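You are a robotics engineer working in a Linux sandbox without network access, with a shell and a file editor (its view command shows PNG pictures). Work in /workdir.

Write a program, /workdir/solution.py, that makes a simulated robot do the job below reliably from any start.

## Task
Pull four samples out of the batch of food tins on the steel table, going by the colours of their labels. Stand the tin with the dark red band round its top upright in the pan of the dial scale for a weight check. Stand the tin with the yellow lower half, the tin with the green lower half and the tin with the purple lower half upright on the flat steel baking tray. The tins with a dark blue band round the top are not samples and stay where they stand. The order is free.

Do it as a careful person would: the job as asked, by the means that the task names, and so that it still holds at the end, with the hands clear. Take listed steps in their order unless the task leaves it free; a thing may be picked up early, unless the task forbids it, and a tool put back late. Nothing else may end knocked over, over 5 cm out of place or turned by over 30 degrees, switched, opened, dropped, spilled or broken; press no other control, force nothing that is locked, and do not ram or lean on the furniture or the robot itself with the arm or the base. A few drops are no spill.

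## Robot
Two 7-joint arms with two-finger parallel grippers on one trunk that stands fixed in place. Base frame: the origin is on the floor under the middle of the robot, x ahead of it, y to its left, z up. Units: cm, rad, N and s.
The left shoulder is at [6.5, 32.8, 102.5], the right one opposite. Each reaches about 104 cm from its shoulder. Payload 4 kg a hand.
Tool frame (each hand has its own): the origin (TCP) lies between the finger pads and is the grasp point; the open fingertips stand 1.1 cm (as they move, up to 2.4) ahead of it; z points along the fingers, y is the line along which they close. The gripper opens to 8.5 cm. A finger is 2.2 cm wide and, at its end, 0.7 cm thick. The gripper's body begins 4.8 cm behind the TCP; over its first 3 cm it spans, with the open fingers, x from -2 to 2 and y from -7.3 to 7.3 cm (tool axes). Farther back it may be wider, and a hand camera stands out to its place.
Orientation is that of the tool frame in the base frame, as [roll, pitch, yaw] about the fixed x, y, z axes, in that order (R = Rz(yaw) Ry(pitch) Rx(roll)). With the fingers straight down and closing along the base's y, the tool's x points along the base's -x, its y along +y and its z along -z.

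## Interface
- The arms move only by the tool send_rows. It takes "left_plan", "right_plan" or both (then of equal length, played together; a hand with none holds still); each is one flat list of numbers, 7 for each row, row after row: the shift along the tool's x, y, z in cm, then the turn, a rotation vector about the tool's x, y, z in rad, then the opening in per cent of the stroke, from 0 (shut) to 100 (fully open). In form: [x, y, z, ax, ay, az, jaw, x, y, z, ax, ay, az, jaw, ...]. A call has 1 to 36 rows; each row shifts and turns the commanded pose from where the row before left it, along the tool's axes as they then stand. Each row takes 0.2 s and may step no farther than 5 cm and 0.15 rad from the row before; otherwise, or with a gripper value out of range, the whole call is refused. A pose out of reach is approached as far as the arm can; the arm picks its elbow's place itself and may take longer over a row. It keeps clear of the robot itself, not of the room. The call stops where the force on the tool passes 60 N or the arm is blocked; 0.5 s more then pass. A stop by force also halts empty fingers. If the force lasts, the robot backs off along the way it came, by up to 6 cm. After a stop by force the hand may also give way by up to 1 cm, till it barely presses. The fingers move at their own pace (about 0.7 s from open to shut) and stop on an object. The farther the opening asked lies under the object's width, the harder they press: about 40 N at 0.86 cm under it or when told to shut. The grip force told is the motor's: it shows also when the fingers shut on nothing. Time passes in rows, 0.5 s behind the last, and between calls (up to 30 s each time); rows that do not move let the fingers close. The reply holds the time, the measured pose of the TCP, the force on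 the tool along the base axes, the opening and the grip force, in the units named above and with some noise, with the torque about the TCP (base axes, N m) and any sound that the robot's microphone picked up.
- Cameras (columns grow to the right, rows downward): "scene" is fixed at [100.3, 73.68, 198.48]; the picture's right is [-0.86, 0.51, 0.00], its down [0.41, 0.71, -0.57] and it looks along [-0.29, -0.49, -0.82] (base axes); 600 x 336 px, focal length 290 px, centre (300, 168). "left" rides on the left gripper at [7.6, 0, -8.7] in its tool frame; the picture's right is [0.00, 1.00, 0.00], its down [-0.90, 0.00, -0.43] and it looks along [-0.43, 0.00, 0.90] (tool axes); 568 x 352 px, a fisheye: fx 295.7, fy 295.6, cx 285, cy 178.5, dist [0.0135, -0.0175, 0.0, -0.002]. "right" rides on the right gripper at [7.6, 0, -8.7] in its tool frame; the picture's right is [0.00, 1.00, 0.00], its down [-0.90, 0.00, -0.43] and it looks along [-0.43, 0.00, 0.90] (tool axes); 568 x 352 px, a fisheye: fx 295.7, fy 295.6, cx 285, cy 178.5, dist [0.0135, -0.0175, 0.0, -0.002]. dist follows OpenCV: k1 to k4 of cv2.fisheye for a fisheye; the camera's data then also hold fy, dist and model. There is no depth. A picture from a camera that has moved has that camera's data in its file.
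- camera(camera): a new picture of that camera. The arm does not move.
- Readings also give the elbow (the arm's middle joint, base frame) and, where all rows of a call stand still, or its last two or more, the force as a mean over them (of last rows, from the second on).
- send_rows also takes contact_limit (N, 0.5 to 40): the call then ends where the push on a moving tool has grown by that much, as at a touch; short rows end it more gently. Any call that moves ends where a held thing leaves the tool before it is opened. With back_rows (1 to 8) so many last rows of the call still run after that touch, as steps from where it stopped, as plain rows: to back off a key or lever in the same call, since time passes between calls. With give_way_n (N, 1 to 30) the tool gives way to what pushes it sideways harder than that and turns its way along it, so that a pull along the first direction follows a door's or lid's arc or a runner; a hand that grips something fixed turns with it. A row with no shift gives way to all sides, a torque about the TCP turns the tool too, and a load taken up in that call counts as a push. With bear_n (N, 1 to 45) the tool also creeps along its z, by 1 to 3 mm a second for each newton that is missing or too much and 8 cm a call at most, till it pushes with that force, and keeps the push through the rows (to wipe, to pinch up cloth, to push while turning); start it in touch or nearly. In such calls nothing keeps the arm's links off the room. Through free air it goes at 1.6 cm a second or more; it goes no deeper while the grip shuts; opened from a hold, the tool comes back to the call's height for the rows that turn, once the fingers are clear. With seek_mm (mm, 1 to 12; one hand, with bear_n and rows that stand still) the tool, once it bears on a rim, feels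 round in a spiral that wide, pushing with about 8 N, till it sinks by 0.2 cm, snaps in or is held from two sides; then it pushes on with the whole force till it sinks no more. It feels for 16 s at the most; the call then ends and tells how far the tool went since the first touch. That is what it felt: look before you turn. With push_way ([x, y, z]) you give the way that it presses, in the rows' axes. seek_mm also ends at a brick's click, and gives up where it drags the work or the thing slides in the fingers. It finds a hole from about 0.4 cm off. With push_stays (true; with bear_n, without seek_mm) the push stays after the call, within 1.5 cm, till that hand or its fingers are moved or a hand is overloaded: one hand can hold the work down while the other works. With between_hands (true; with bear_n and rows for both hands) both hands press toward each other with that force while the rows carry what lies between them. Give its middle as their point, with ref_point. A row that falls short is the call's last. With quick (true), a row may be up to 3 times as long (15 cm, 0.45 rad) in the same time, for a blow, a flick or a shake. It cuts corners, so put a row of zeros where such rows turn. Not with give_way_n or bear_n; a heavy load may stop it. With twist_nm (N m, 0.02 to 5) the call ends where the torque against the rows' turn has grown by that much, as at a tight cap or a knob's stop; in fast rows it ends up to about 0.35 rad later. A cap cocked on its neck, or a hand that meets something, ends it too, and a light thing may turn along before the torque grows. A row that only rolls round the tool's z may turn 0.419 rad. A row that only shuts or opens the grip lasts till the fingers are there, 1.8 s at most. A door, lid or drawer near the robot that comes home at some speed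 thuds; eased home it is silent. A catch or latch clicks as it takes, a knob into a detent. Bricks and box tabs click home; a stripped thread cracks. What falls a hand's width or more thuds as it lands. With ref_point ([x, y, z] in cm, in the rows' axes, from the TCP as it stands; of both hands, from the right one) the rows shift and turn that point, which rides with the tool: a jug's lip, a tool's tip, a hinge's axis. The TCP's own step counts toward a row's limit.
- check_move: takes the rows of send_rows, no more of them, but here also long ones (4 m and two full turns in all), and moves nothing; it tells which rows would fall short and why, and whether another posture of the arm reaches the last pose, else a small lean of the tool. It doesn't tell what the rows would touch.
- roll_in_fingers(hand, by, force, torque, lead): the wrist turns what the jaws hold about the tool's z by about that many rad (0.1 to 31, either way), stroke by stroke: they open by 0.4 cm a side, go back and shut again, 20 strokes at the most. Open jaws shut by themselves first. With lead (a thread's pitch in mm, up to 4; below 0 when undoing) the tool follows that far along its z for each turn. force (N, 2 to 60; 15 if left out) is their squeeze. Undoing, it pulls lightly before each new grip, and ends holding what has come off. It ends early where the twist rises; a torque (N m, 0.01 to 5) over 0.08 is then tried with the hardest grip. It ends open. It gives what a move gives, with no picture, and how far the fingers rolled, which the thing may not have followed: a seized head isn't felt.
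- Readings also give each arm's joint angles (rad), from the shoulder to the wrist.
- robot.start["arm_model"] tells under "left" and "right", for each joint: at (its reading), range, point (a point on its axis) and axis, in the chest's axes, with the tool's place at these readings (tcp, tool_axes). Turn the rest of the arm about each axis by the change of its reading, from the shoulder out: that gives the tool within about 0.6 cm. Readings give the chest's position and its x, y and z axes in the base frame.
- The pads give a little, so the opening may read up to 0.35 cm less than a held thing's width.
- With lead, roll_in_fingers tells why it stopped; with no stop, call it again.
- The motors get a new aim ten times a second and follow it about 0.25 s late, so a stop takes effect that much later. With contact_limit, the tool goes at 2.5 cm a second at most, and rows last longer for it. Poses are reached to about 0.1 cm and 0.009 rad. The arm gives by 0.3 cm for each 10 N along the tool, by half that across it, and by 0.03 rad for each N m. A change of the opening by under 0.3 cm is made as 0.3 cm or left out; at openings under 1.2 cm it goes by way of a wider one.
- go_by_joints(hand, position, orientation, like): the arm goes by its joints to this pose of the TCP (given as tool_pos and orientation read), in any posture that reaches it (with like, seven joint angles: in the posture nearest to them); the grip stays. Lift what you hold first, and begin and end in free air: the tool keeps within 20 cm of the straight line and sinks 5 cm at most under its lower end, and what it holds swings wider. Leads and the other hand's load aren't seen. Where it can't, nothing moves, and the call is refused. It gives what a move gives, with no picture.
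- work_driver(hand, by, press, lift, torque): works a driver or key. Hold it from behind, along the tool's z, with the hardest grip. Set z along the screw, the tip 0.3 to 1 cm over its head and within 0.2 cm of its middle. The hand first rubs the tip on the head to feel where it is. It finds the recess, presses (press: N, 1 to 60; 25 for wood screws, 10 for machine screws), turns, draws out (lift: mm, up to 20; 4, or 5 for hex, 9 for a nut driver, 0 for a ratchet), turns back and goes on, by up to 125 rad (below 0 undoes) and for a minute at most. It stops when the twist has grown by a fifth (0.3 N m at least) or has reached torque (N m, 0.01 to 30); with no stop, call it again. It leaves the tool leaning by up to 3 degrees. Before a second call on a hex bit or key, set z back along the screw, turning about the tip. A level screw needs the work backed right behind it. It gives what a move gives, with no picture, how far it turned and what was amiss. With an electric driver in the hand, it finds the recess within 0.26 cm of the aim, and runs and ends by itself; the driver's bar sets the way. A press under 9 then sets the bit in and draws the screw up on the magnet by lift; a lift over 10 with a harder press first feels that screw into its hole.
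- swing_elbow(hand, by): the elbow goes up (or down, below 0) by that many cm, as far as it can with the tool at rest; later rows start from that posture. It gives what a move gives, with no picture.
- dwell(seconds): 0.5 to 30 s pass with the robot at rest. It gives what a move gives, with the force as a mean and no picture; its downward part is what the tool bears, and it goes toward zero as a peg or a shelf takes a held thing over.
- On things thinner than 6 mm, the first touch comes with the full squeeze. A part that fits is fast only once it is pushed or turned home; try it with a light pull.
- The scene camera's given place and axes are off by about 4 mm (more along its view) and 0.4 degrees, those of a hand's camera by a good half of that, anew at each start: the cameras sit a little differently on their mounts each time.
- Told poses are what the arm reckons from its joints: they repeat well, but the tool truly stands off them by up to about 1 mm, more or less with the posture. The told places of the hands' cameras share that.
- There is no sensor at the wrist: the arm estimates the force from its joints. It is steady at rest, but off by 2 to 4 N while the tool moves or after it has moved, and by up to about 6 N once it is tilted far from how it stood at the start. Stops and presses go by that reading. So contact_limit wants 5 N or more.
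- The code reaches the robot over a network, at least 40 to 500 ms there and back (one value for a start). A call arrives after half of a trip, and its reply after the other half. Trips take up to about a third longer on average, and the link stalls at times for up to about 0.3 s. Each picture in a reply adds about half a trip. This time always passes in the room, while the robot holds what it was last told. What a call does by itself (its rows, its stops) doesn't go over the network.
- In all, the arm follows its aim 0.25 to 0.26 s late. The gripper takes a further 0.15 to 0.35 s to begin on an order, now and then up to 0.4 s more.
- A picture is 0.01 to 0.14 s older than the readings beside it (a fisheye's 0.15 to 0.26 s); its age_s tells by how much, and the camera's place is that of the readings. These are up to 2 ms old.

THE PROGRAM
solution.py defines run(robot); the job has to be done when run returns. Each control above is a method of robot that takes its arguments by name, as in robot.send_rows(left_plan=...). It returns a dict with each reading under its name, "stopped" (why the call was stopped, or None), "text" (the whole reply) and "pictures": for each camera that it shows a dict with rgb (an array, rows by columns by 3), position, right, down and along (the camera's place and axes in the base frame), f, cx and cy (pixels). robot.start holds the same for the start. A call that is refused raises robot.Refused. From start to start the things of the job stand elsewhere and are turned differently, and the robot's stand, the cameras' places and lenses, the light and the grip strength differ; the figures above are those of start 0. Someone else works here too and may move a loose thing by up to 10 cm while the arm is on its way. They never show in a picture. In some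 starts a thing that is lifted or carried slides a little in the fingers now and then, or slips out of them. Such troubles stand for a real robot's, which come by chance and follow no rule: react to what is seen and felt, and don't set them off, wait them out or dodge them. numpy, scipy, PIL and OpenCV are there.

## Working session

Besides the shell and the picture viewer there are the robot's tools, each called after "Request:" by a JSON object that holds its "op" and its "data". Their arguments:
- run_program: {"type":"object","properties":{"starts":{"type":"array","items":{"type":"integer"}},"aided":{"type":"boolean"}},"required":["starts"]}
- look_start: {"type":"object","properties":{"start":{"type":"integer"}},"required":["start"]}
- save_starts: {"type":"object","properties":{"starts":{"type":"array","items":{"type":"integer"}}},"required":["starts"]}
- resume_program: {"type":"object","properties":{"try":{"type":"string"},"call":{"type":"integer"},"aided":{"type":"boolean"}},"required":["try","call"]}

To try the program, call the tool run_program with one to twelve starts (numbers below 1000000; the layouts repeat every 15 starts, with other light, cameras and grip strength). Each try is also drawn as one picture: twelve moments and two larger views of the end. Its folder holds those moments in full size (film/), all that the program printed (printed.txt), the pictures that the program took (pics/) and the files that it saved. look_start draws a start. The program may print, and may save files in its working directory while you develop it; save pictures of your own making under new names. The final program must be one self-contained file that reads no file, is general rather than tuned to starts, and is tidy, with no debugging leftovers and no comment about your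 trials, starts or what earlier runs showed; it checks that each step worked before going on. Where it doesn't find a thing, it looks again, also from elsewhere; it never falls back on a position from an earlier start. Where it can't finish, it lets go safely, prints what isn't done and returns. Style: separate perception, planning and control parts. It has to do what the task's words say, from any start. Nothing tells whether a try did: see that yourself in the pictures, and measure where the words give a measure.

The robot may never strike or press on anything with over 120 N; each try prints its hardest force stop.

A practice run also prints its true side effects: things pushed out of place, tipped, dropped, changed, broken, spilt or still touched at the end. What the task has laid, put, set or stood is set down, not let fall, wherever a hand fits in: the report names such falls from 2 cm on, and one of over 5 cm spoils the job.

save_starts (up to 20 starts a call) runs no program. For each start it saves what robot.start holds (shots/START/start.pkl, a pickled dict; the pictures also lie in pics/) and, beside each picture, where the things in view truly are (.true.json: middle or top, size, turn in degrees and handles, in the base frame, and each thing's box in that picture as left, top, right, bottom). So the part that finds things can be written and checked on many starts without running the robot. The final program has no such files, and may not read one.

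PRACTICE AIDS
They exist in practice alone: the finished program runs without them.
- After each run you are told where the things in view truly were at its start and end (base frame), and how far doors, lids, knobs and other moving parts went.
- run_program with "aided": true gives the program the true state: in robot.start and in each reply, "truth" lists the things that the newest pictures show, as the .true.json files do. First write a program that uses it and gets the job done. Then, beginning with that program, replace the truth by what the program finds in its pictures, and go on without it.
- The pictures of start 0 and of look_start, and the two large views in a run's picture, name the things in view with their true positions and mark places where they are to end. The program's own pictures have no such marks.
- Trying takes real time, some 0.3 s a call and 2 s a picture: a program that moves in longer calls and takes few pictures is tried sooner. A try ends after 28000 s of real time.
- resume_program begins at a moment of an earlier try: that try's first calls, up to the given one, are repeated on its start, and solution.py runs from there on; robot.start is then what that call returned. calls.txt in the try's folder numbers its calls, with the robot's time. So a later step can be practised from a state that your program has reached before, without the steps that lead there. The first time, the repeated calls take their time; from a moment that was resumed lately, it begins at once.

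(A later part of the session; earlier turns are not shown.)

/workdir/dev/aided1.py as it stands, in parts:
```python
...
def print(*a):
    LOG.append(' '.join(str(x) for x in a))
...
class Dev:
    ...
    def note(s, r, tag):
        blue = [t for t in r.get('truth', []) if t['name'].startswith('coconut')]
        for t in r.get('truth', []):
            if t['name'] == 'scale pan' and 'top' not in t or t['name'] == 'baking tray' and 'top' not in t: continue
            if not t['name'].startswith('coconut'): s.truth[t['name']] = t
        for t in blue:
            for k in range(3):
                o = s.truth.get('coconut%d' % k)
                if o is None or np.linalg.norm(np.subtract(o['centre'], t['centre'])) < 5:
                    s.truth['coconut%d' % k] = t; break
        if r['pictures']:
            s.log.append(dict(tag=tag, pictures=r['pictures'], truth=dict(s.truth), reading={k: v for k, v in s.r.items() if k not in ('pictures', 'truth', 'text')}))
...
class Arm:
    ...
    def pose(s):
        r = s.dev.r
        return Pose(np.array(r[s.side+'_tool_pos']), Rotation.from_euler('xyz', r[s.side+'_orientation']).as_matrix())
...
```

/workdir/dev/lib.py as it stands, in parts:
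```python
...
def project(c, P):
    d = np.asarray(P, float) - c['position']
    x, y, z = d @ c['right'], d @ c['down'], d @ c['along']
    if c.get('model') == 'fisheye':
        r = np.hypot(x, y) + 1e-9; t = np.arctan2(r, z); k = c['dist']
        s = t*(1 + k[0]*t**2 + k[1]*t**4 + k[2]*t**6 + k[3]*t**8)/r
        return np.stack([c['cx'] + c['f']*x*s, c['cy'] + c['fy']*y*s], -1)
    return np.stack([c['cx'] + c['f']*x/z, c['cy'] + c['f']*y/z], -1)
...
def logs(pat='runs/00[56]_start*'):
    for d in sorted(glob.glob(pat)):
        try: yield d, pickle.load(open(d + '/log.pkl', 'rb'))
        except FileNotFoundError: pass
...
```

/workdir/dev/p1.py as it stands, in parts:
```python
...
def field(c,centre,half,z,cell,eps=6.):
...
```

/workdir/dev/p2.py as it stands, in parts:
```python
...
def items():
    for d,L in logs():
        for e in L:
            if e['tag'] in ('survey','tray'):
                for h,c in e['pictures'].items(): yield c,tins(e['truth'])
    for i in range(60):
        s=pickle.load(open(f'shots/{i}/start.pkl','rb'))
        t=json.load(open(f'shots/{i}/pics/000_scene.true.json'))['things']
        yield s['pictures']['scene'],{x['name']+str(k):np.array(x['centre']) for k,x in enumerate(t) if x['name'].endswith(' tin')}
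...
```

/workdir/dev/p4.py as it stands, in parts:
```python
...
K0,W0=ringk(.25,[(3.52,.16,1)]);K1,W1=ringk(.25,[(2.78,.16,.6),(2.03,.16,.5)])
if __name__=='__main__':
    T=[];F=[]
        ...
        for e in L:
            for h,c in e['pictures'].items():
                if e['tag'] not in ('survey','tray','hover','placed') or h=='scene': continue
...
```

View /workdir/dev/a.png

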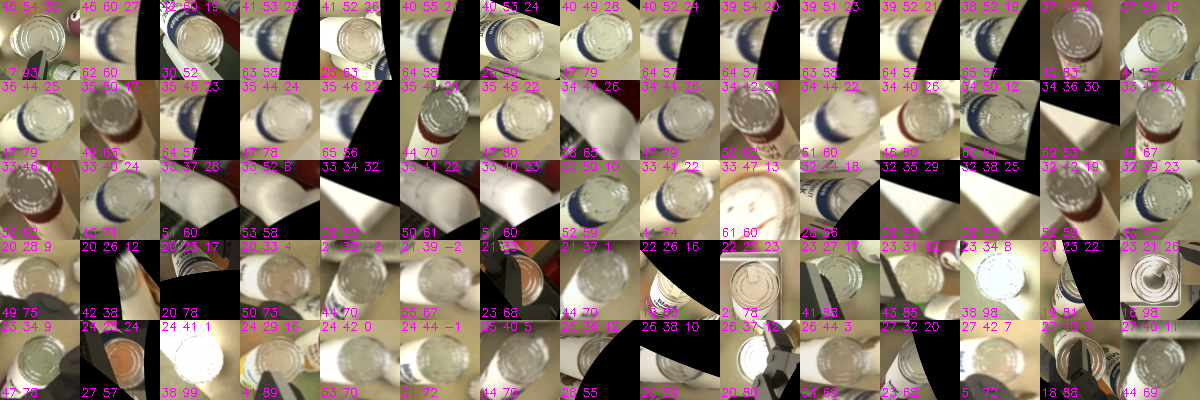

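```bash
mkdir -p /workdir/src && cd /workdir && cat > src/a_head.py <<'EOF'
"""Sorts four sample tins out of a batch by the colours of their labels.

The tin with the dark red band goes into the pan of the dial scale; the tins with a yellow, green and purple
lower half go onto the baking tray. The parts are: geometry, perception, planning, control and the job itself.
Lengths are in cm, angles in rad and forces in N, all in the robot's base frame unless said otherwise.
"""
from dataclasses import dataclass, field
from itertools import product
from typing import NamedTuple

import cv2
import numpy as np
from scipy import ndimage, signal
from scipy.spatial.transform import Rotation

# ======================================================================================================================
# Geometry of the things and of the robot
# ======================================================================================================================

UP = np.array([0.0, 0.0, 1.0])
TABLE_Z = 90.0
TIN_RADIUS, TIN_HEIGHT = 3.7, 11.0
TRAY_HALF = np.array([18.0, 13.0])
TRAY_FLOOR_Z, TRAY_RIM_Z = TABLE_Z + 0.4, TABLE_Z + 1.8
PAN_RADIUS, PAN_FLAT_RADIUS = 13.6, 6.1
PAN_FLOOR_Z, PAN_RIM_Z = TABLE_Z + 22.8, TABLE_Z + 27.0
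SCALE_RADIUS, SCALE_TOP_Z = 16.5, TABLE_Z + 20.0

GOALS = {"yellow": "tray", "green": "tray", "purple": "tray", "red": "pan"}

SIDES = ("left", "right")
WRIST_TO_TCP = 31.0
CAMERA_IN_TOOL = np.array([7.6, 0.0, -8.7])
CAMERA_LEAN = 0.445


class Pose(NamedTuple):
    """A place and a rotation matrix whose columns are the frame's axes."""
    at: np.ndarray
    axes: np.ndarray

    def shifted(self, by):
        return Pose(self.at + by, self.axes)

    def raised(self, by):
        return self.shifted(UP * by)


def heading(angle):
    return np.array([np.cos(angle), np.sin(angle), 0.0])


def bearing(vector):
    return np.arctan2(vector[1], vector[0])


def flat_distance(a, b):
    return np.hypot(a[0] - b[0], a[1] - b[1])


def tool_axes(yaw, tilt):
    """Fingers that lean out of the vertical by tilt, towards yaw; they close level and the camera is on top."""
    z = heading(yaw) * np.sin(tilt) - UP * np.cos(tilt)
    x = heading(yaw) * np.cos(tilt) + UP * np.sin(tilt)
    return np.column_stack([x, np.cross(z, x), z])


def between(start, end, shares):
    """Poses at the given shares of the direct way from start to end."""
    turn = Rotation.from_matrix(start.axes.T @ end.axes).as_rotvec()
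    turns = Rotation.from_rotvec(np.outer(shares, turn)).as_matrix()
    return [Pose(start.at + share * (end.at - start.at), start.axes @ part) for share, part in zip(shares, turns)]


def tool_pose(reading, side):
    axes = Rotation.from_euler("xyz", reading[side + "_orientation"]).as_matrix()
    return Pose(np.array(reading[side + "_tool_pos"]), axes)


def _hand_balls():
    """Balls (x, y, z, radius in the tool frame) that cover the open fingers, the hand, its camera and the wrist."""
    finger = [(0.6, 4.65, 0.7, 0.65), (0.6, 4.65, -0.6, 0.65), (0.6, 4.7, -1.9, 0.7), (0.7, 5.3, -3.0, 0.9),
              (0.8, 6.5, -4.0, 1.0), (1.1, 4.7, -4.2, 1.0), (1.1, 3.4, -5.6, 1.1), (1.0, 6.3, -5.8, 1.1),
              (1.0, 6.3, -7.5, 1.1), (1.0, 4.5, -8.3, 1.3)]
    balls = [(x * i, y * j, z, r) for x, y, z, r in finger for i, j in product((-1, 1), repeat=2)]
    balls += [(2.2 * i, 2.2 * j, -8.3, 1.9) for i, j in product((-1, 1), repeat=2)]
    balls += [(0, 0, -11.0, 4.4), (0, 0, -14.0, 4.6), (7.6, 0, -10.0, 3.2)]
    balls += [(0, 0, z, 5.2) for z in np.arange(-17.0, -34.0, -4.0)]
    return np.array(balls)


HAND_BALLS = _hand_balls()


def hand_balls(pose):
    return np.column_stack([pose.at + HAND_BALLS[:, :3] @ pose.axes.T, HAND_BALLS[:, 3]])


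def arm_balls(shoulder, elbow, pose):
    """Balls that cover a whole arm."""
    wrist = pose.at - WRIST_TO_TCP * pose.axes[:, 2]
    centres = np.vstack([np.linspace(shoulder - 15 * UP, shoulder, 4), np.linspace(shoulder, elbow, 10),
                         np.linspace(elbow, wrist, 8)])
    return np.vstack([np.column_stack([centres, np.full(len(centres), 6.0)]), hand_balls(pose)])


EOF
cat > src/b_perception.py <<'EOF'
# ======================================================================================================================
# Perception
# ======================================================================================================================

# A lid's rim and its two pressed rings: radius and weight.
LID_RINGS = ((3.52, 1.0), (2.78, 0.6), (2.03, 0.5))
# Where a label carries its colour (heights over the tin's foot), and that colour's range of hue (degrees in the
# plane of log(R/G) and log(B/G)) and least chroma, both against the label's own white.
BAND, WAIST, LOWER_HALF = (8.3, 11.0), (5.5, 8.0), (0.8, 4.2)
LABELS = {"blue": (BAND, (85, 135), 0.2), "red": (BAND, (-32, 5), 0.27), "purple": (LOWER_HALF, (-5, 35), 0.22),
          "yellow": (LOWER_HALF, (-95, -71), 0.4), "green": (LOWER_HALF, (-150, -103), 0.28)}


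@dataclass
class Tin:
    """A tin: the middle of its foot, the way from there to its lid, and how much was seen of each label colour."""
    foot: np.ndarray
    axis: np.ndarray = field(default_factory=UP.copy)
    votes: dict = field(default_factory=dict)
    lid_score: float = 0.0

    @property
    def colour(self):
        ranked = sorted(self.votes, key=self.votes.get, reverse=True)
        clear = ranked and self.votes[ranked[0]] > max(0.5, 2.5 * self.votes[ranked[1]])
        return ranked[0] if clear else None

    @property
    def standing(self):
        return self.axis[2] > 0.9

    @property
    def middle(self):
        return self.foot + self.axis * TIN_HEIGHT / 2


class Tray(NamedTuple):
    centre: np.ndarray
    yaw: float

    def to_local(self, point):
        offset = np.asarray(point)[..., :2] - self.centre
        return np.stack([offset @ heading(self.yaw)[:2], offset @ heading(self.yaw + np.pi / 2)[:2]], axis=-1)

    def to_base(self, local):
        return self.centre + local @ np.array([heading(self.yaw)[:2], heading(self.yaw + np.pi / 2)[:2]])

    def inside_by(self, point):
        return (TRAY_HALF - np.abs(self.to_local(point))).min(axis=-1)


def project(camera, points):
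    """Column and row of the points in a camera's picture; far outside it for those behind the camera."""
    offset = np.asarray(points) - camera["position"]
    x, y, z = (offset @ np.asarray(camera[axis]) for axis in ("right", "down", "along"))
    scale = 1 / np.maximum(z, 1e-3)
    if camera.get("model") == "fisheye":
        radius = np.hypot(x, y) + 1e-9
        angle = np.minimum(np.arctan2(radius, z), 1.4)
        scale = angle * (1 + sum(k * angle ** (2 * i + 2) for i, k in enumerate(camera["dist"]))) / radius
    column = camera["cx"] - 0.5 + camera["f"] * x * scale
    row = camera["cy"] - 0.5 + camera.get("fy", camera["f"]) * y * scale
    return np.clip(np.stack([column, row], axis=-1), -5000, 5000).astype(np.float32)


def sample(image, pixels):
    return cv2.remap(image, pixels[..., 0], pixels[..., 1], cv2.INTER_LINEAR)


def mount_error(picture, pose, width, mean_log_grey):
    """How far a hand's camera sits from its told place (tool frame), from where it sees the open finger pads."""
    edges = []
    for side in (-1, 1):
        pad = side * width / 2
        edges += [(x, pad, 1.1, 0, -0.7 * side, 0.7) for x in np.linspace(-0.9, 0.9, 14)]
        edges += [(1.1, pad + side * y, 1.1, 0.5, 0, 0.87) for y in np.linspace(0.1, 0.6, 8)]
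        edges += [(-1.1, pad, z, 0, -side, 0) for z in np.linspace(-2.3, 0.8, 16)]
    points, outward = np.hsplit(np.array(edges), 2)
    grey = cv2.GaussianBlur(mean_log_grey, (0, 0), 0.8)
    best = np.zeros(3)
    for step, count in ((0.09, 9), (0.02, 4)):
        errors = best + step * np.array(list(product(range(-count, count + 1), repeat=3)))
        outside, inside = (sample(grey, project(picture, pose.at + (points + gap * outward - errors[:, None])
                                                @ pose.axes.T)) for gap in (0.05, -0.05))
        contrast = np.tanh((outside - inside) / 0.4).mean(axis=1)
        best = errors[contrast.argmax()]
    return best if contrast.max() > 0.3 else np.zeros(3)


class View:
    """One picture, with the robot masked out, and the direction and strength of its edges."""

    def __init__(self, picture, hiding_balls):
        self.camera = picture
        self.position = np.asarray(picture["position"])
        self.rgb = picture["rgb"].astype(np.float32)
        self.usable = self._usable(hiding_balls)
        smooth = cv2.GaussianBlur(self.rgb, (0, 0), 0.7)
        gx, gy = cv2.Sobel(smooth, cv2.CV_32F, 1, 0) / 8, cv2.Sobel(smooth, cv2.CV_32F, 0, 1) / 8
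        tensor = np.dstack([(gx * gx).mean(axis=2), (gx * gy).mean(axis=2), (gy * gy).mean(axis=2)])
        self.white = np.percentile(self.rgb[self.usable > 0], 90, axis=0)
        faint = self.white.mean() / 40
        self.tensor = tensor / (tensor[..., :1] + tensor[..., 2:] + faint ** 2)

    def _usable(self, balls):
        camera = self.camera
        mask = np.zeros(self.rgb.shape[:2], np.float32)
        mask[2:-2, 2:-2] = 1
        if camera.get("model") == "fisheye":
            rows, columns = np.indices(mask.shape)
            mask[np.hypot(columns - camera["cx"], rows - camera["cy"]) > 1.04 * camera["f"]] = 0
        for *centre, radius in balls:
            offset = centre - self.position
            if offset @ camera["along"] > radius:
                size = camera["f"] * np.arcsin(min(1.0, (radius + 0.25) / np.linalg.norm(offset)))
                cv2.circle(mask, tuple(int(v) for v in project(camera, centre)), int(size), 0, -1)
        return mask

    def sharpness(self, points, normals):
        """Pixels per cm on surfaces with these normals; 0 where the picture doesn't show them."""
        offset = self.position - points
        facing = (offset * normals).sum(axis=-1) / (offset ** 2).sum(axis=-1)
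        return self.camera["f"] * np.maximum(facing, 0) * (sample(self.usable, project(self.camera, points)) > 0.99)

    def level_edges(self, grid):
        """Edges on a level grid of points as complex numbers: strength (0 to 1) and twice their normal's angle."""
        pixels = project(self.camera, grid)
        xx, xy, yy = np.moveaxis(sample(self.tensor, pixels), -1, 0)
        u, v = (np.gradient(part, axis=1) + 1j * np.gradient(part, axis=0) for part in np.moveaxis(pixels, -1, 0))
        turned = xx * u * u + 2 * xy * u * v + yy * v * v
        size = xx * np.abs(u) ** 2 + 2 * xy * (u * v.conj()).real + yy * np.abs(v) ** 2
        return turned * (xx + yy) / (size + 1e-9)

    def chroma(self, points):
        """How colourful the picture is at the points, against its own white."""
        ratio = np.log((sample(self.rgb, project(self.camera, points)) + 8) / (self.white + 8))
        return ratio.max(axis=-1) - ratio.min(axis=-1)


def level_grid(centre, reach, z, cell):
    steps = np.arange(-round(reach / cell), round(reach / cell) + 1) * cell
    x, y = np.meshgrid(centre[0] + steps, centre[1] + steps)
    return np.stack([x, y, np.full_like(x, z)], axis=-1)


class LevelMap:
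    """What several views show on one level plane; each place is told mostly by the views that see it best."""

    def __init__(self, views, centre, reach, z, cell, colourful_from=None):
        self.grid, self.cell = level_grid(centre, reach, z, cell), cell
        weights = np.array([view.sharpness(self.grid, UP) ** 2 for view in views])
        self.seen = (weights.sum(axis=0) > 0).astype(float)
        self.sharpness = np.sqrt(weights.max(axis=0))
        weights /= weights.sum(axis=0) + 1e-9
        self.edges = sum(weight * view.level_edges(self.grid) for weight, view in zip(weights, views))
        self.chroma = sum(weight * view.chroma(self.grid) for weight, view in zip(weights, views))

    def offsets(self, reach):
        """The places of a pattern that reaches so far, as complex numbers."""
        points = level_grid((0, 0), reach, 0, self.cell)
        return points[..., 0] + 1j * points[..., 1]

    def mean(self, values, pattern, least_seen=0.7):
        """The mean of the values under a point-symmetric pattern, for each place of the pattern's middle."""
        pattern = pattern / np.abs(pattern).sum()
        seen = signal.fftconvolve(self.seen, np.abs(pattern), "same")
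        return signal.fftconvolve(values, pattern, "same").real / np.maximum(seen, least_seen)

    def circles(self, rings, blur):
        """How well edges run along concentric circles about each place."""
        at = self.offsets(max(radius for radius, _ in rings) + 3 * blur)
        weight = sum(share * np.exp(-0.5 * ((np.abs(at) - radius) / blur) ** 2) for radius, share in rings)
        return self.mean(self.edges, weight * np.exp(-2j * np.angle(at)))

    def ring_mean(self, values, inner, outer):
        distance = np.abs(self.offsets(outer))
        return self.mean(values, 1.0 * ((distance >= inner) & (distance <= outer)), 0.2)

    def best(self, scores, near=None, within=np.inf):
        """The place and value of the highest score, if need be within a distance of a point."""
        if near is not None:
            scores = np.where(np.linalg.norm(self.grid[..., :2] - near[:2], axis=-1) <= within, scores, -np.inf)
        index = np.unravel_index(scores.argmax(), scores.shape)
        return self.grid[index][:2], scores[index]


def find_pan(views, near, within):
    """The middle of the scale's pan and its score: a circle of the right size, plain and grey within."""
    plane = LevelMap(views, near, within + PAN_RADIUS + 2, PAN_RIM_Z, 0.4)
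    busy = plane.ring_mean(np.abs(plane.edges), 7.5, PAN_RADIUS - 2.5)
    colourful = np.maximum(plane.ring_mean(plane.chroma, 7.5, PAN_RADIUS - 1.5) - 0.25, 0)
    return plane.best(plane.circles([(PAN_RADIUS - 0.1, 1.0)], 0.3) - 0.3 * busy - colourful, near, within)


def find_tray(views, near, within):
    """The baking tray and its score: a rectangular rim of the right size round a plain, grey floor."""
    plane = LevelMap(views, near, within + 24, TRAY_RIM_Z - 0.4, 0.5)
    clutter = 0.6 * np.abs(plane.edges) + np.maximum(plane.chroma - 0.3, 0)
    at = plane.offsets(23.5)

    def fit(yaw):
        local = at * np.exp(-1j * yaw)
        x, y = np.abs(local.real) - TRAY_HALF[0] + 0.45, np.abs(local.imag) - TRAY_HALF[1] + 0.45
        ends = plane.mean(plane.edges, np.exp(-0.5 * (x / 0.4) ** 2 - 2j * yaw) * (y < -1))
        sides = plane.mean(plane.edges, -np.exp(-0.5 * (y / 0.4) ** 2 - 2j * yaw) * (x < -1))
        rim = np.sqrt(np.maximum(ends, 0) * np.maximum(sides, 0))
        centre, score = plane.best(rim - plane.mean(clutter, 1.0 * (np.maximum(x, y) < -2), 0.2), near, within)
        return Tray(centre, yaw), score

    coarse, _ = max(map(fit, np.radians(np.arange(0, 180, 5))), key=lambda found: found[1])
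    return max(map(fit, coarse.yaw + np.radians(np.arange(-3, 4))), key=lambda found: found[1])


def fit_lid(view, foot, within):
    """Where a standing tin that is expected near this foot truly is, and the score of its lid, from a close view."""
    plane = LevelMap([view], foot, within + TIN_RADIUS + 0.6, foot[2] + TIN_HEIGHT - 0.1, 0.05)
    place, score = plane.best(plane.circles(LID_RINGS, 0.12), foot, within)
    return np.append(place, foot[2]), score


def label_patch(view, tin, heights, others):
    """Colours of the label that faces the view between two heights, and their sharpness; one row per height."""
    towards = view.position - tin.middle
    towards -= (towards @ tin.axis) * tin.axis
    towards /= np.linalg.norm(towards) + 1e-9
    angles = np.linspace(-1.0, 1.0, 17)[:, None]
    normals = np.cos(angles) * towards + np.sin(angles) * np.cross(tin.axis, towards)
    points = tin.foot + TIN_RADIUS * normals + np.linspace(*heights, 10)[:, None, None] * tin.axis
    sharpness = view.sharpness(points, normals)
    rays = view.position - points
    for other in others:
        if other.standing:
            closest = ((other.foot - points) * rays)[..., :2].sum(axis=-1) / (rays[..., :2] ** 2).sum(axis=-1)
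            over_lid = (other.foot[2] + TIN_HEIGHT - points[..., 2]) / rays[..., 2]
            nearest = points + np.clip(closest, 0, np.maximum(over_lid, 0))[..., None] * rays
            sharpness *= np.linalg.norm((nearest - other.foot)[..., :2], axis=-1) > TIN_RADIUS + 0.2
    return sample(view.rgb, project(view.camera, points)), sharpness * (sharpness > 1.0)


def label_votes(view, tin, others):
    """How much of each label colour a view shows on a tin: the share of its part of the label times its sharpness."""
    votes = dict.fromkeys(LABELS, 0.0)
    patches = {heights: label_patch(view, tin, heights, others) for heights in (BAND, WAIST, LOWER_HALF)}
    waist = patches[WAIST][0][patches[WAIST][1] > 0]
    if len(waist) < 25:
        return votes
    white = waist[waist.sum(axis=1) >= np.percentile(waist.sum(axis=1), 60)].mean(axis=0)
    shade = np.log((white + 8) / (view.white + 8))
    if shade.mean() < -0.5 or np.ptp(shade) > 0.25:
        return votes
    for colour, (heights, (low, high), least_chroma) in LABELS.items():
        rgb, sharpness = patches[heights]
        red, green, blue = np.moveaxis(np.log((rgb + 8) / (white + 8)), -1, 0)
        hue = np.degrees(np.arctan2(blue - green, red - green))
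        matches = (hue > low) & (hue < high) & (np.hypot(blue - green, red - green) > least_chroma)
        if heights == BAND:
            matches &= np.maximum(red, blue) < -0.35
        rows = np.sort((matches * np.minimum(sharpness, 5.0)).mean(axis=1))
        votes[colour] = rows[-(4 if heights == BAND else 8):].mean()
    return votes


def add_votes(tins, views):
    for tin, view in product(tins, views):
        others = [other for other in tins if other is not tin and other.lid_score > 0.25]
        for colour, vote in label_votes(view, tin, others).items():
            tin.votes[colour] = tin.votes.get(colour, 0.0) + vote


def find_standing_tins(views, near, within, foot_z=TABLE_Z):
    """Tins that stand at one height: grey lids with rings, over a label or seen sharply enough to be sure."""
    plane = LevelMap(views, near, within + TIN_RADIUS + 1, foot_z + TIN_HEIGHT, 0.25)
    scores = plane.circles(LID_RINGS, 0.18) - np.maximum(plane.ring_mean(plane.chroma, 0, 3.2) - 0.3, 0)
    peaks = np.argwhere((scores == ndimage.maximum_filter(scores, 9)) & (scores > 0.14))
    tins, sure = [], []
    for index in sorted(map(tuple, peaks), key=lambda index: -scores[index]):
        foot = np.append(plane.grid[index][:2], foot_z)
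        if flat_distance(foot, near) <= within and all(flat_distance(foot, t.foot) > 6.0 for t in tins):
            tins.append(Tin(foot, lid_score=scores[index]))
            sure.append(scores[index] > 0.3 and plane.sharpness[index] > 5.0)
    add_votes(tins, views)
    return tins, sure


EOF
cat > dev/t1.py <<'EOF'
import sys,time; sys.path.insert(0,'dev')
from lib import logs,tins,sheet,pickle,json,glob
exec(open('src/a_head.py').read()+open('src/b_perception.py').read())
SH={'left':np.array([6.5,32.8,102.5]),'right':np.array([6.5,-32.8,102.5])}
def mkview(c,r,h=None,off=None):
    balls=np.vstack([arm_balls(SH[s],np.array(r[s+'_elbow']),tool_pose(r,s)) for s in SIDES])
    if off is not None: c=dict(c,position=c['position']+tool_pose(r,h).axes@off)
    return View(c,balls)
def offs(L):
    o={}
    for h in SIDES:
        es=[e for e in L if h in e['pictures'] and e['tag'] in('start','survey','tray')]
        g=np.mean([np.log(e['pictures'][h]['rgb'].mean(2)+20) for e in es],0).astype(np.float32)
        o[h]=mount_error(es[0]['pictures'][h],tool_pose(es[0]['reading'],h),8.52,g)
    return o
COL={'peach':'red','cocon':'blue','sweet':'yellow','garde':'green','black':'purple'}
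def rep(found,T):
    tr=[];fa=[]
    for k,t in T.items():
        m=[f for f in found if flat_distance(f.foot,t)<2.5]
        if not m: tr.append((k[:5],'MISS')); continue
        f=m[0]; c=COL[k[:5]]; tr.append((k[:5],flat_distance(f.foot,t),f.lid_score,f.votes[c],max(v for kk,v in f.votes.items() if kk!=c)))
    for f in found:
        if min(flat_distance(f.foot,t) for t in T.values())>=2.5: fa.append((f.lid_score,max(f.votes.values()),max(f.votes,key=f.votes.get),f.foot[:2]))
    return tr,fa
def yawerr(a,deg): return abs((np.degrees(a)-deg+90)%180-90)
if __name__=='__main__':
  if 'scene' in sys.argv:
    for i in range(60):
        s=pickle.load(open(f'shots/{i}/start.pkl','rb')); th=json.load(open(f'shots/{i}/pics/000_scene.true.json'))['things']
        T={x['name']+str(k):np.array(x['centre']) for k,x in enumerate(th) if x['name'].endswith(' tin')}
        pan=[x for x in th if x['name']=='scale pan'][0]['top']; tray=[x for x in th if x['name']=='baking tray'][0]
        v=mkview(s['pictures']['scene'],s); t0=time.time()
        p,ps=find_pan([v],np.array([55,0]),85); t,ts=find_tray([v],np.array([55,0]),90); t1=time.time()
        f,sure=find_standing_tins([v],np.array([55,0]),80); tr,fa=rep(f,T)
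        print(i,'pan %.1f %.2f tray %.1f %.0f %.2f'%(flat_distance(p,pan),ps,flat_distance(t.centre,tray['top']),yawerr(t.yaw,tray['yaw']),ts),'tins',sum(x[1]!='MISS' and x[3]>.4 for x in tr),'/',len(T),'false',[(round(x[0],2),round(x[1],1),x[2]) for x in fa if x[1]>.4],'%.1f %.1f'%(t1-t0,time.time()-t1))
  else:
    for d,L in logs():
        o=offs(L); es=[e for e in L if e['tag'] in('ready','survey','tray')]
        vs=[mkview(c,e['reading'],h,o.get(h)) for e in es for h,c in e['pictures'].items()]
        T=tins(es[-1]['truth']); pan=es[-1]['truth']['scale pan']['top']; tray=es[-1]['truth']['baking tray']
        t0=time.time(); p,ps=find_pan(vs,np.array([55,0]),85); t,ts=find_tray(vs,np.array([55,0]),90); t1=time.time()
        f,sure=find_standing_tins(vs,np.array([55,0]),80); tr,fa=rep(f,T)
        print(d[-7:],'pan %.1f %.2f tray %.1f %.0f %.2f'%(flat_distance(p,pan),ps,flat_distance(t.centre,tray['top']),yawerr(t.yaw,tray['yaw']),ts),'%.1f %.1f'%(t1-t0,time.time()-t1))
        print('   ',' | '.join(x[0][:2]+(' %.1f %.2f %.1f %.1f'%x[1:] if x[1]!='MISS' else ' MISS') for x in tr))
        print('    false',[(round(float(x[0]),2),round(float(x[1]),1),x[2]) for x in fa if x[1]>.3 or x[0]>.25])
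EOF
time python3 dev/t1.py
```

```text
_start0 pan 1.3 0.40 tray 0.5 0 0.63 2.2 1.1
    pe 0.8 0.32 6.2 0.0 | sw 0.3 0.40 4.1 0.4 | ga 0.4 0.47 1.2 0.0 | bl 0.7 0.34 2.1 0.0 | co 0.9 0.39 7.0 0.0 | co 0.6 0.38 4.1 0.0 | co 0.3 0.42 1.3 0.0
    false [(0.41, 0.0, 'blue'), (0.34, 0.0, 'blue'), (0.33, 0.0, 'blue'), (0.3, 0.0, 'blue'), (0.29, 0.0, 'blue'), (0.28, 0.0, 'blue'), (0.28, 0.0, 'blue')]
_start8 pan 1.5 0.30 tray 0.5 1 0.57 2.2 1.0
    pe 0.4 0.35 9.0 0.0 | sw 0.4 0.37 4.0 0.4 | ga 0.2 0.36 1.2 0.0 | bl 0.5 0.32 2.7 0.0 | co 0.4 0.44 0.0 0.2 | co 0.2 0.39 2.5 0.0 | co 0.5 0.36 8.1 0.0
    false [(0.33, 0.0, 'blue'), (0.27, 0.0, 'blue'), (0.27, 0.0, 'blue'), (0.26, 0.0, 'blue')]
_start1 pan 0.4 0.27 tray 0.5 0 0.60 2.1 0.9
    pe 0.6 0.32 7.5 0.0 | sw 0.2 0.34 7.1 0.3 | ga 0.3 0.40 3.7 0.0 | bl 0.4 0.34 3.9 0.0 | co 0.9 0.38 8.3 0.0 | co 0.6 0.37 5.3 0.0 | co 0.4 0.40 2.3 0.0
    false [(0.52, 0.0, 'blue'), (0.3, 0.0, 'blue'), (0.27, 0.0, 'blue'), (0.2, 0.6, 'red')]
start10 pan 1.1 0.30 tray 0.7 1 0.62 2.1 1.0
    pe 0.5 0.38 7.5 0.0 | sw 0.4 0.43 3.6 0.0 | ga 0.2 0.40 2.6 0.0 | bl 0.3 0.30 4.2 0.0 | co 0.7 0.36 8.3 0.0 | co 0.3 0.38 6.6 0.1 | co 0.3 0.39 3.0 0.0
    false [(0.62, 0.0, 'blue'), (0.34, 0.0, 'blue'), (0.29, 0.0, 'blue'), (0.26, 0.0, 'blue')]
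start11 pan 1.2 0.39 tray 0.2 0 0.56 2.2 1.3
    pe 0.8 0.33 8.8 0.0 | sw 0.4 0.34 5.5 0.0 | ga 0.4 0.34 3.0 0.0 | bl 0.5 0.31 4.6 0.0 | co 0.5 0.36 6.9 0.0 | co 0.5 0.36 3.7 0.0 | co 0.3 0.32 1.6 0.0
    false [(0.42, 0.0, 'blue'), (0.37, 0.0, 'blue'), (0.36, 0.0, 'blue'), (0.34, 0.0, 'blue'), (0.33, 0.0, 'blue'), (0.32, 0.0, 'blue'), (0.28, 0.0, 'blue'), (0.27, 0.0, 'blue'), (0.27, 0.0, 'blue'), (0.26, 0.0, 'blue'), (0.26, 0.0, 'blue'), (0.26, 0.0, 'blue'), (0.26, 0.0, 'blue'), (0.23, 0.8, 'red')]
start12 pan 0.3 0.46 tray 0.4 0 0.63 2.3 1.0
    pe 0.2 0.35 7.4 0.0 | sw 0.5 0.34 2.2 0.4 | ga 0.5 0.41 1.8 0.0 | bl 0.4 0.30 4.1 0.0 | co 0.4 0.39 7.8 0.0 | co 0.5 0.39 3.9 0.0 | co 0.3 0.24 1.6 0.4
    false [(0.51, 0.0, 'blue'), (0.46, 0.0, 'blue'), (0.28, 0.0, 'blue'), (0.27, 0.0, 'blue'), (0.27, 0.0, 'blue'), (0.26, 0.0, 'blue')]
start13 pan 0.4 0.37 tray 0.5 0 0.60 2.2 1.0
    pe 0.4 0.37 9.4 0.0 | sw 0.4 0.41 3.0 0.2 | ga 0.2 0.43 3.0 0.0 | bl 0.3 0.33 2.5 0.0 | co 0.7 0.34 6.7 0.0 | co 0.2 0.36 5.7 0.0 | co 0.1 0.36 1.9 0.1
    false [(0.44, 0.0, 'blue'), (0.35, 0.0, 'blue'), (0.29, 0.0, 'blue'), (0.28, 0.0, 'blue')]
_start2 pan 0.8 0.33 tray 0.4 0 0.68 2.2 1.0
    pe 0.5 0.37 9.8 0.0 | sw 0.4 0.36 5.1 0.1 | ga 0.3 0.34 2.7 0.0 | bl 0.3 0.35 3.8 0.0 | co 0.4 0.38 9.2 0.0 | co 0.5 0.39 7.0 0.0 | co 0.3 0.28 2.7 0.0
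    false [(0.29, 0.0, 'blue'), (0.28, 0.0, 'blue'), (0.28, 0.0, 'blue'), (0.27, 0.0, 'blue'), (0.26, 0.0, 'blue'), (0.26, 0.0, 'blue'), (0.25, 0.4, 'green')]
_start3 pan 0.1 0.35 tray 0.4 1 0.63 2.2 1.0
    pe 0.7 0.34 7.8 0.0 | sw 0.4 0.39 2.1 0.1 | ga 0.2 0.44 3.0 0.0 | bl 0.2 0.31 4.7 0.0 | co 0.5 0.36 5.4 0.0 | co 0.8 0.38 6.1 0.0 | co 0.3 0.32 2.1 0.0
    false [(0.38, 0.0, 'blue'), (0.36, 0.0, 'blue'), (0.34, 0.0, 'blue'), (0.31, 0.0, 'blue'), (0.3, 0.0, 'green'), (0.29, 0.0, 'blue')]
_start4 pan 103.1 0.38 tray 0.5 0 0.57 2.4 1.1
    pe 0.6 0.34 7.9 0.0 | sw 0.4 0.37 5.8 0.1 | ga 0.3 0.45 2.2 0.0 | bl 0.2 0.33 4.2 0.0 | co 0.5 0.37 9.7 0.1 | co 0.5 0.36 5.6 0.1 | co 0.3 0.40 1.7 0.0
    false [(0.47, 0.0, 'blue'), (0.36, 0.0, 'blue'), (0.32, 0.0, 'blue'), (0.3, 0.0, 'blue'), (0.28, 0.0, 'blue'), (0.26, 0.0, 'blue'), (0.26, 0.0, 'blue')]
_start5 pan 1.6 0.39 tray 0.5 0 0.59 2.3 1.3
    pe 0.6 0.36 8.7 0.0 | sw 0.2 0.41 2.8 0.0 | ga 0.4 0.47 2.8 0.0 | bl 0.4 0.34 3.5 0.0 | co 0.5 0.38 9.5 0.0 | co 0.5 0.39 5.7 0.0 | co 0.4 0.38 1.7 0.1
    false [(0.37, 0.0, 'blue'), (0.35, 0.0, 'blue'), (0.34, 0.0, 'blue'), (0.31, 0.0, 'blue'), (0.29, 0.0, 'blue'), (0.28, 0.0, 'blue'), (0.28, 0.0, 'blue'), (0.26, 0.0, 'blue'), (0.26, 0.0, 'blue'), (0.25, 0.0, 'blue')]
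_start6 pan 0.4 0.42 tray 0.7 1 0.63 2.3 1.0
    pe 0.6 0.33 7.7 0.0 | sw 0.3 0.37 4.8 0.3 | ga 0.1 0.36 2.1 0.0 | bl 0.5 0.34 3.4 0.0 | co 0.7 0.36 8.4 0.0 | co 0.5 0.38 3.2 0.0 | co 0.3 0.39 1.4 0.0
    false [(0.39, 0.0, 'blue'), (0.28, 0.0, 'blue'), (0.25, 0.0, 'blue')]
_start7 pan 0.4 0.37 tray 0.2 0 0.64 2.3 1.0
    pe 0.4 0.36 9.2 0.0 | sw 0.4 0.40 3.6 0.3 | ga 0.3 0.44 2.9 0.0 | bl 0.2 0.31 5.6 0.0 | co 0.5 0.38 10.1 0.0 | co 0.4 0.38 6.8 0.0 | co 0.1 0.41 2.7 0.0
    false [(0.57, 0.0, 'blue'), (0.33, 0.0, 'blue'), (0.33, 0.0, 'blue'), (0.28, 0.0, 'blue')]
_start9 pan 1.4 0.40 tray 0.5 0 0.60 2.3 1.1
    pe 0.9 0.31 9.5 0.0 | sw 0.3 0.36 2.1 0.0 | ga 0.2 0.44 2.7 0.0 | bl 0.8 0.28 4.0 0.0 | co 0.6 0.35 5.2 0.0 | co 0.9 0.36 8.4 0.0 | co 0.3 0.36 1.0 0.2
    false [(0.49, 0.0, 'blue'), (0.48, 0.0, 'blue'), (0.37, 0.0, 'blue'), (0.36, 0.0, 'blue'), (0.27, 0.0, 'blue'), (0.27, 0.0, 'blue'), (0.14, 0.4, 'green')]
real	0m50.541s
user	0m49.285s
sys	0m2.323s
```

```bash
cd /workdir && time python3 dev/t1.py scene | sed 's/np.float64//g; s/np.float32//g' | cut -c1-130
```

```text
0 pan 111.8 0.46 tray 1.0 0 0.67 tins 0 / 7 false [] 2.1 0.4
1 pan 0.8 0.29 tray 0.3 0 0.69 tins 1 / 7 false [] 1.9 0.3
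2 pan 1.2 0.31 tray 1.2 0 0.70 tins 1 / 7 false [] 1.8 0.3
3 pan 0.1 0.31 tray 0.8 0 0.70 tins 0 / 7 false [] 1.8 0.5
4 pan 0.8 0.40 tray 1.3 0 0.69 tins 1 / 7 false [] 1.8 0.3
5 pan 1.6 0.47 tray 1.0 0 0.62 tins 0 / 7 false [] 1.8 0.3
6 pan 0.4 0.42 tray 0.7 0 0.64 tins 0 / 7 false [] 2.0 0.4
7 pan 0.6 0.27 tray 0.9 0 0.69 tins 1 / 7 false [] 2.1 0.3
8 pan 1.7 0.34 tray 1.5 0 0.63 tins 0 / 4 false [((0.29), (0.5), 'blue')] 2.1 0.3
9 pan 1.3 0.46 tray 1.3 0 0.62 tins 0 / 7 false [] 2.2 0.4
10 pan 1.8 0.35 tray 1.9 1 0.61 tins 2 / 7 false [] 2.2 0.3
11 pan 1.2 0.37 tray 0.8 0 0.67 tins 0 / 7 false [] 2.5 0.7
12 pan 0.3 0.50 tray 1.1 0 0.66 tins 0 / 7 false [] 2.4 0.3
13 pan 0.9 0.45 tray 1.0 0 0.65 tins 1 / 7 false [] 2.4 0.4
14 pan 0.7 0.43 tray 1.4 0 0.66 tins 0 / 7 false [] 2.3 0.4
15 pan 0.9 0.32 tray 1.5 0 0.67 tins 0 / 7 false [] 2.5 0.4
16 pan 4.5 0.23 tray 1.5 0 0.70 tins 0 / 7 false [] 2.3 0.4
17 pan 0.9 0.32 tray 0.2 0 0.67 tins 0 / 7 false [] 2.4 0.4
18 pan 1.2 0.38 tray 0.7 0 0.75 tins 2 / 7 false [] 2.3 0.2
19 pan 1.3 0.52 tray 1.0 0 0.65 tins 2 / 7 false [] 2.3 0.3
20 pan 0.4 0.43 tray 0.5 0 0.65 tins 0 / 7 false [] 2.3 0.3
21 pan 1.0 0.47 tray 1.0 0 0.66 tins 1 / 7 false [] 2.2 0.4
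22 pan 1.4 0.46 tray 1.6 0 0.63 tins 0 / 7 false [] 2.3 0.5
23 pan 1.0 0.45 tray 0.5 1 0.62 tins 0 / 7 false [] 2.3 0.4
24 pan 0.6 0.35 tray 0.2 0 0.72 tins 1 / 7 false [] 2.0 0.3
25 pan 0.4 0.31 tray 1.0 0 0.67 tins 0 / 7 false [] 2.0 0.3
26 pan 0.6 0.36 tray 0.2 1 0.70 tins 0 / 7 false [] 2.3 0.4
27 pan 0.1 0.44 tray 0.5 0 0.62 tins 1 / 7 false [] 2.5 0.5
28 pan 0.0 0.40 tray 0.3 0 0.64 tins 1 / 7 false [((0.37), (1.4), 'red')] 2.5 0.4
29 pan 0.9 0.34 tray 1.5 0 0.68 tins 0 / 7 false [] 2.6 0.4
30 pan 2.0 0.39 tray 0.6 0 0.67 tins 0 / 7 false [] 2.7 0.5
31 pan 0.6 0.33 tray 0.6 0 0.71 tins 3 / 7 false [] 2.8 0.4
32 pan 0.4 0.31 tray 0.3 0 0.66 tins 0 / 7 false [] 2.5 0.5
33 pan 1.1 0.47 tray 1.1 1 0.67 tins 1 / 7 false [] 2.2 0.4
34 pan 0.6 0.38 tray 0.7 0 0.71 tins 2 / 7 false [] 2.5 0.4
35 pan 0.4 0.46 tray 0.8 0 0.61 tins 0 / 7 false [] 2.5 0.4
36 pan 1.1 0.30 tray 1.2 0 0.65 tins 0 / 7 false [] 2.3 0.4
37 pan 1.6 0.44 tray 2.2 1 0.68 tins 1 / 7 false [((0.2), (0.7), 'yellow')] 2.5 0.3
38 pan 0.6 0.40 tray 0.6 0 0.65 tins 0 / 7 false [] 2.3 0.3
39 pan 0.8 0.44 tray 0.7 0 0.64 tins 0 / 7 false [] 2.0 0.5
40 pan 1.7 0.47 tray 2.0 1 0.63 tins 0 / 7 false [] 1.8 0.3
41 pan 0.6 0.36 tray 0.4 0 0.68 tins 1 / 7 false [] 1.9 0.3
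42 pan 0.9 0.43 tray 1.4 0 0.61 tins 0 / 7 false [] 1.9 0.4
43 pan 0.4 0.43 tray 0.5 0 0.65 tins 1 / 7 false [] 2.0 0.4
44 pan 1.1 0.45 tray 0.3 1 0.65 tins 0 / 7 false [] 2.1 0.4
45 pan 1.9 0.43 tray 1.1 0 0.63 tins 0 / 7 false [] 2.0 0.4
46 pan 1.1 0.40 tray 0.9 1 0.62 tins 1 / 7 false [] 1.9 0.3
47 pan 0.4 0.34 tray 0.7 0 0.67 tins 0 / 7 false [] 2.0 0.4
48 pan 1.4 0.35 tray 1.4 1 0.63 tins 0 / 7 false [] 2.0 0.4
49 pan 1.1 0.38 tray 1.5 0 0.67 tins 0 / 7 false [] 2.0 0.3
50 pan 0.9 0.42 tray 0.9 0 0.61 tins 0 / 7 false [] 2.0 0.3
51 pan 1.0 0.28 tray 1.7 0 0.69 tins 2 / 7 false [] 1.9 0.3
52 pan 0.9 0.36 tray 1.4 0 0.67 tins 0 / 7 false [] 2.1 0.4
53 pan 0.6 0.43 tray 0.1 1 0.65 tins 0 / 7 false [((0.29), (0.8), 'red')] 2.0 0.4
54 pan 1.3 0.46 tray 1.3 0 0.66 tins 2 / 7 false [] 1.9 0.4
55 pan 0.4 0.42 tray 0.5 0 0.73 tins 0 / 7 false [] 1.9 0.3
56 pan 0.8 0.33 tray 0.5 0 0.65 tins 1 / 7 false [] 1.9 0.4
57 pan 0.3 0.41 tray 0.8 0 0.65 tins 0 / 7 false [((0.14), (0.6), 'green')] 1.9 0.4
58 pan 0.6 0.38 tray 0.8 0 0.70 tins 3 / 7 false [] 2.0 0.3
59 pan 0.9 0.44 tray 0.9 0 0.67 tins 0 / 7 false [] 2.1 0.3
real	2m34.069s
user	2m17.426s
sys	0m16.373s
```

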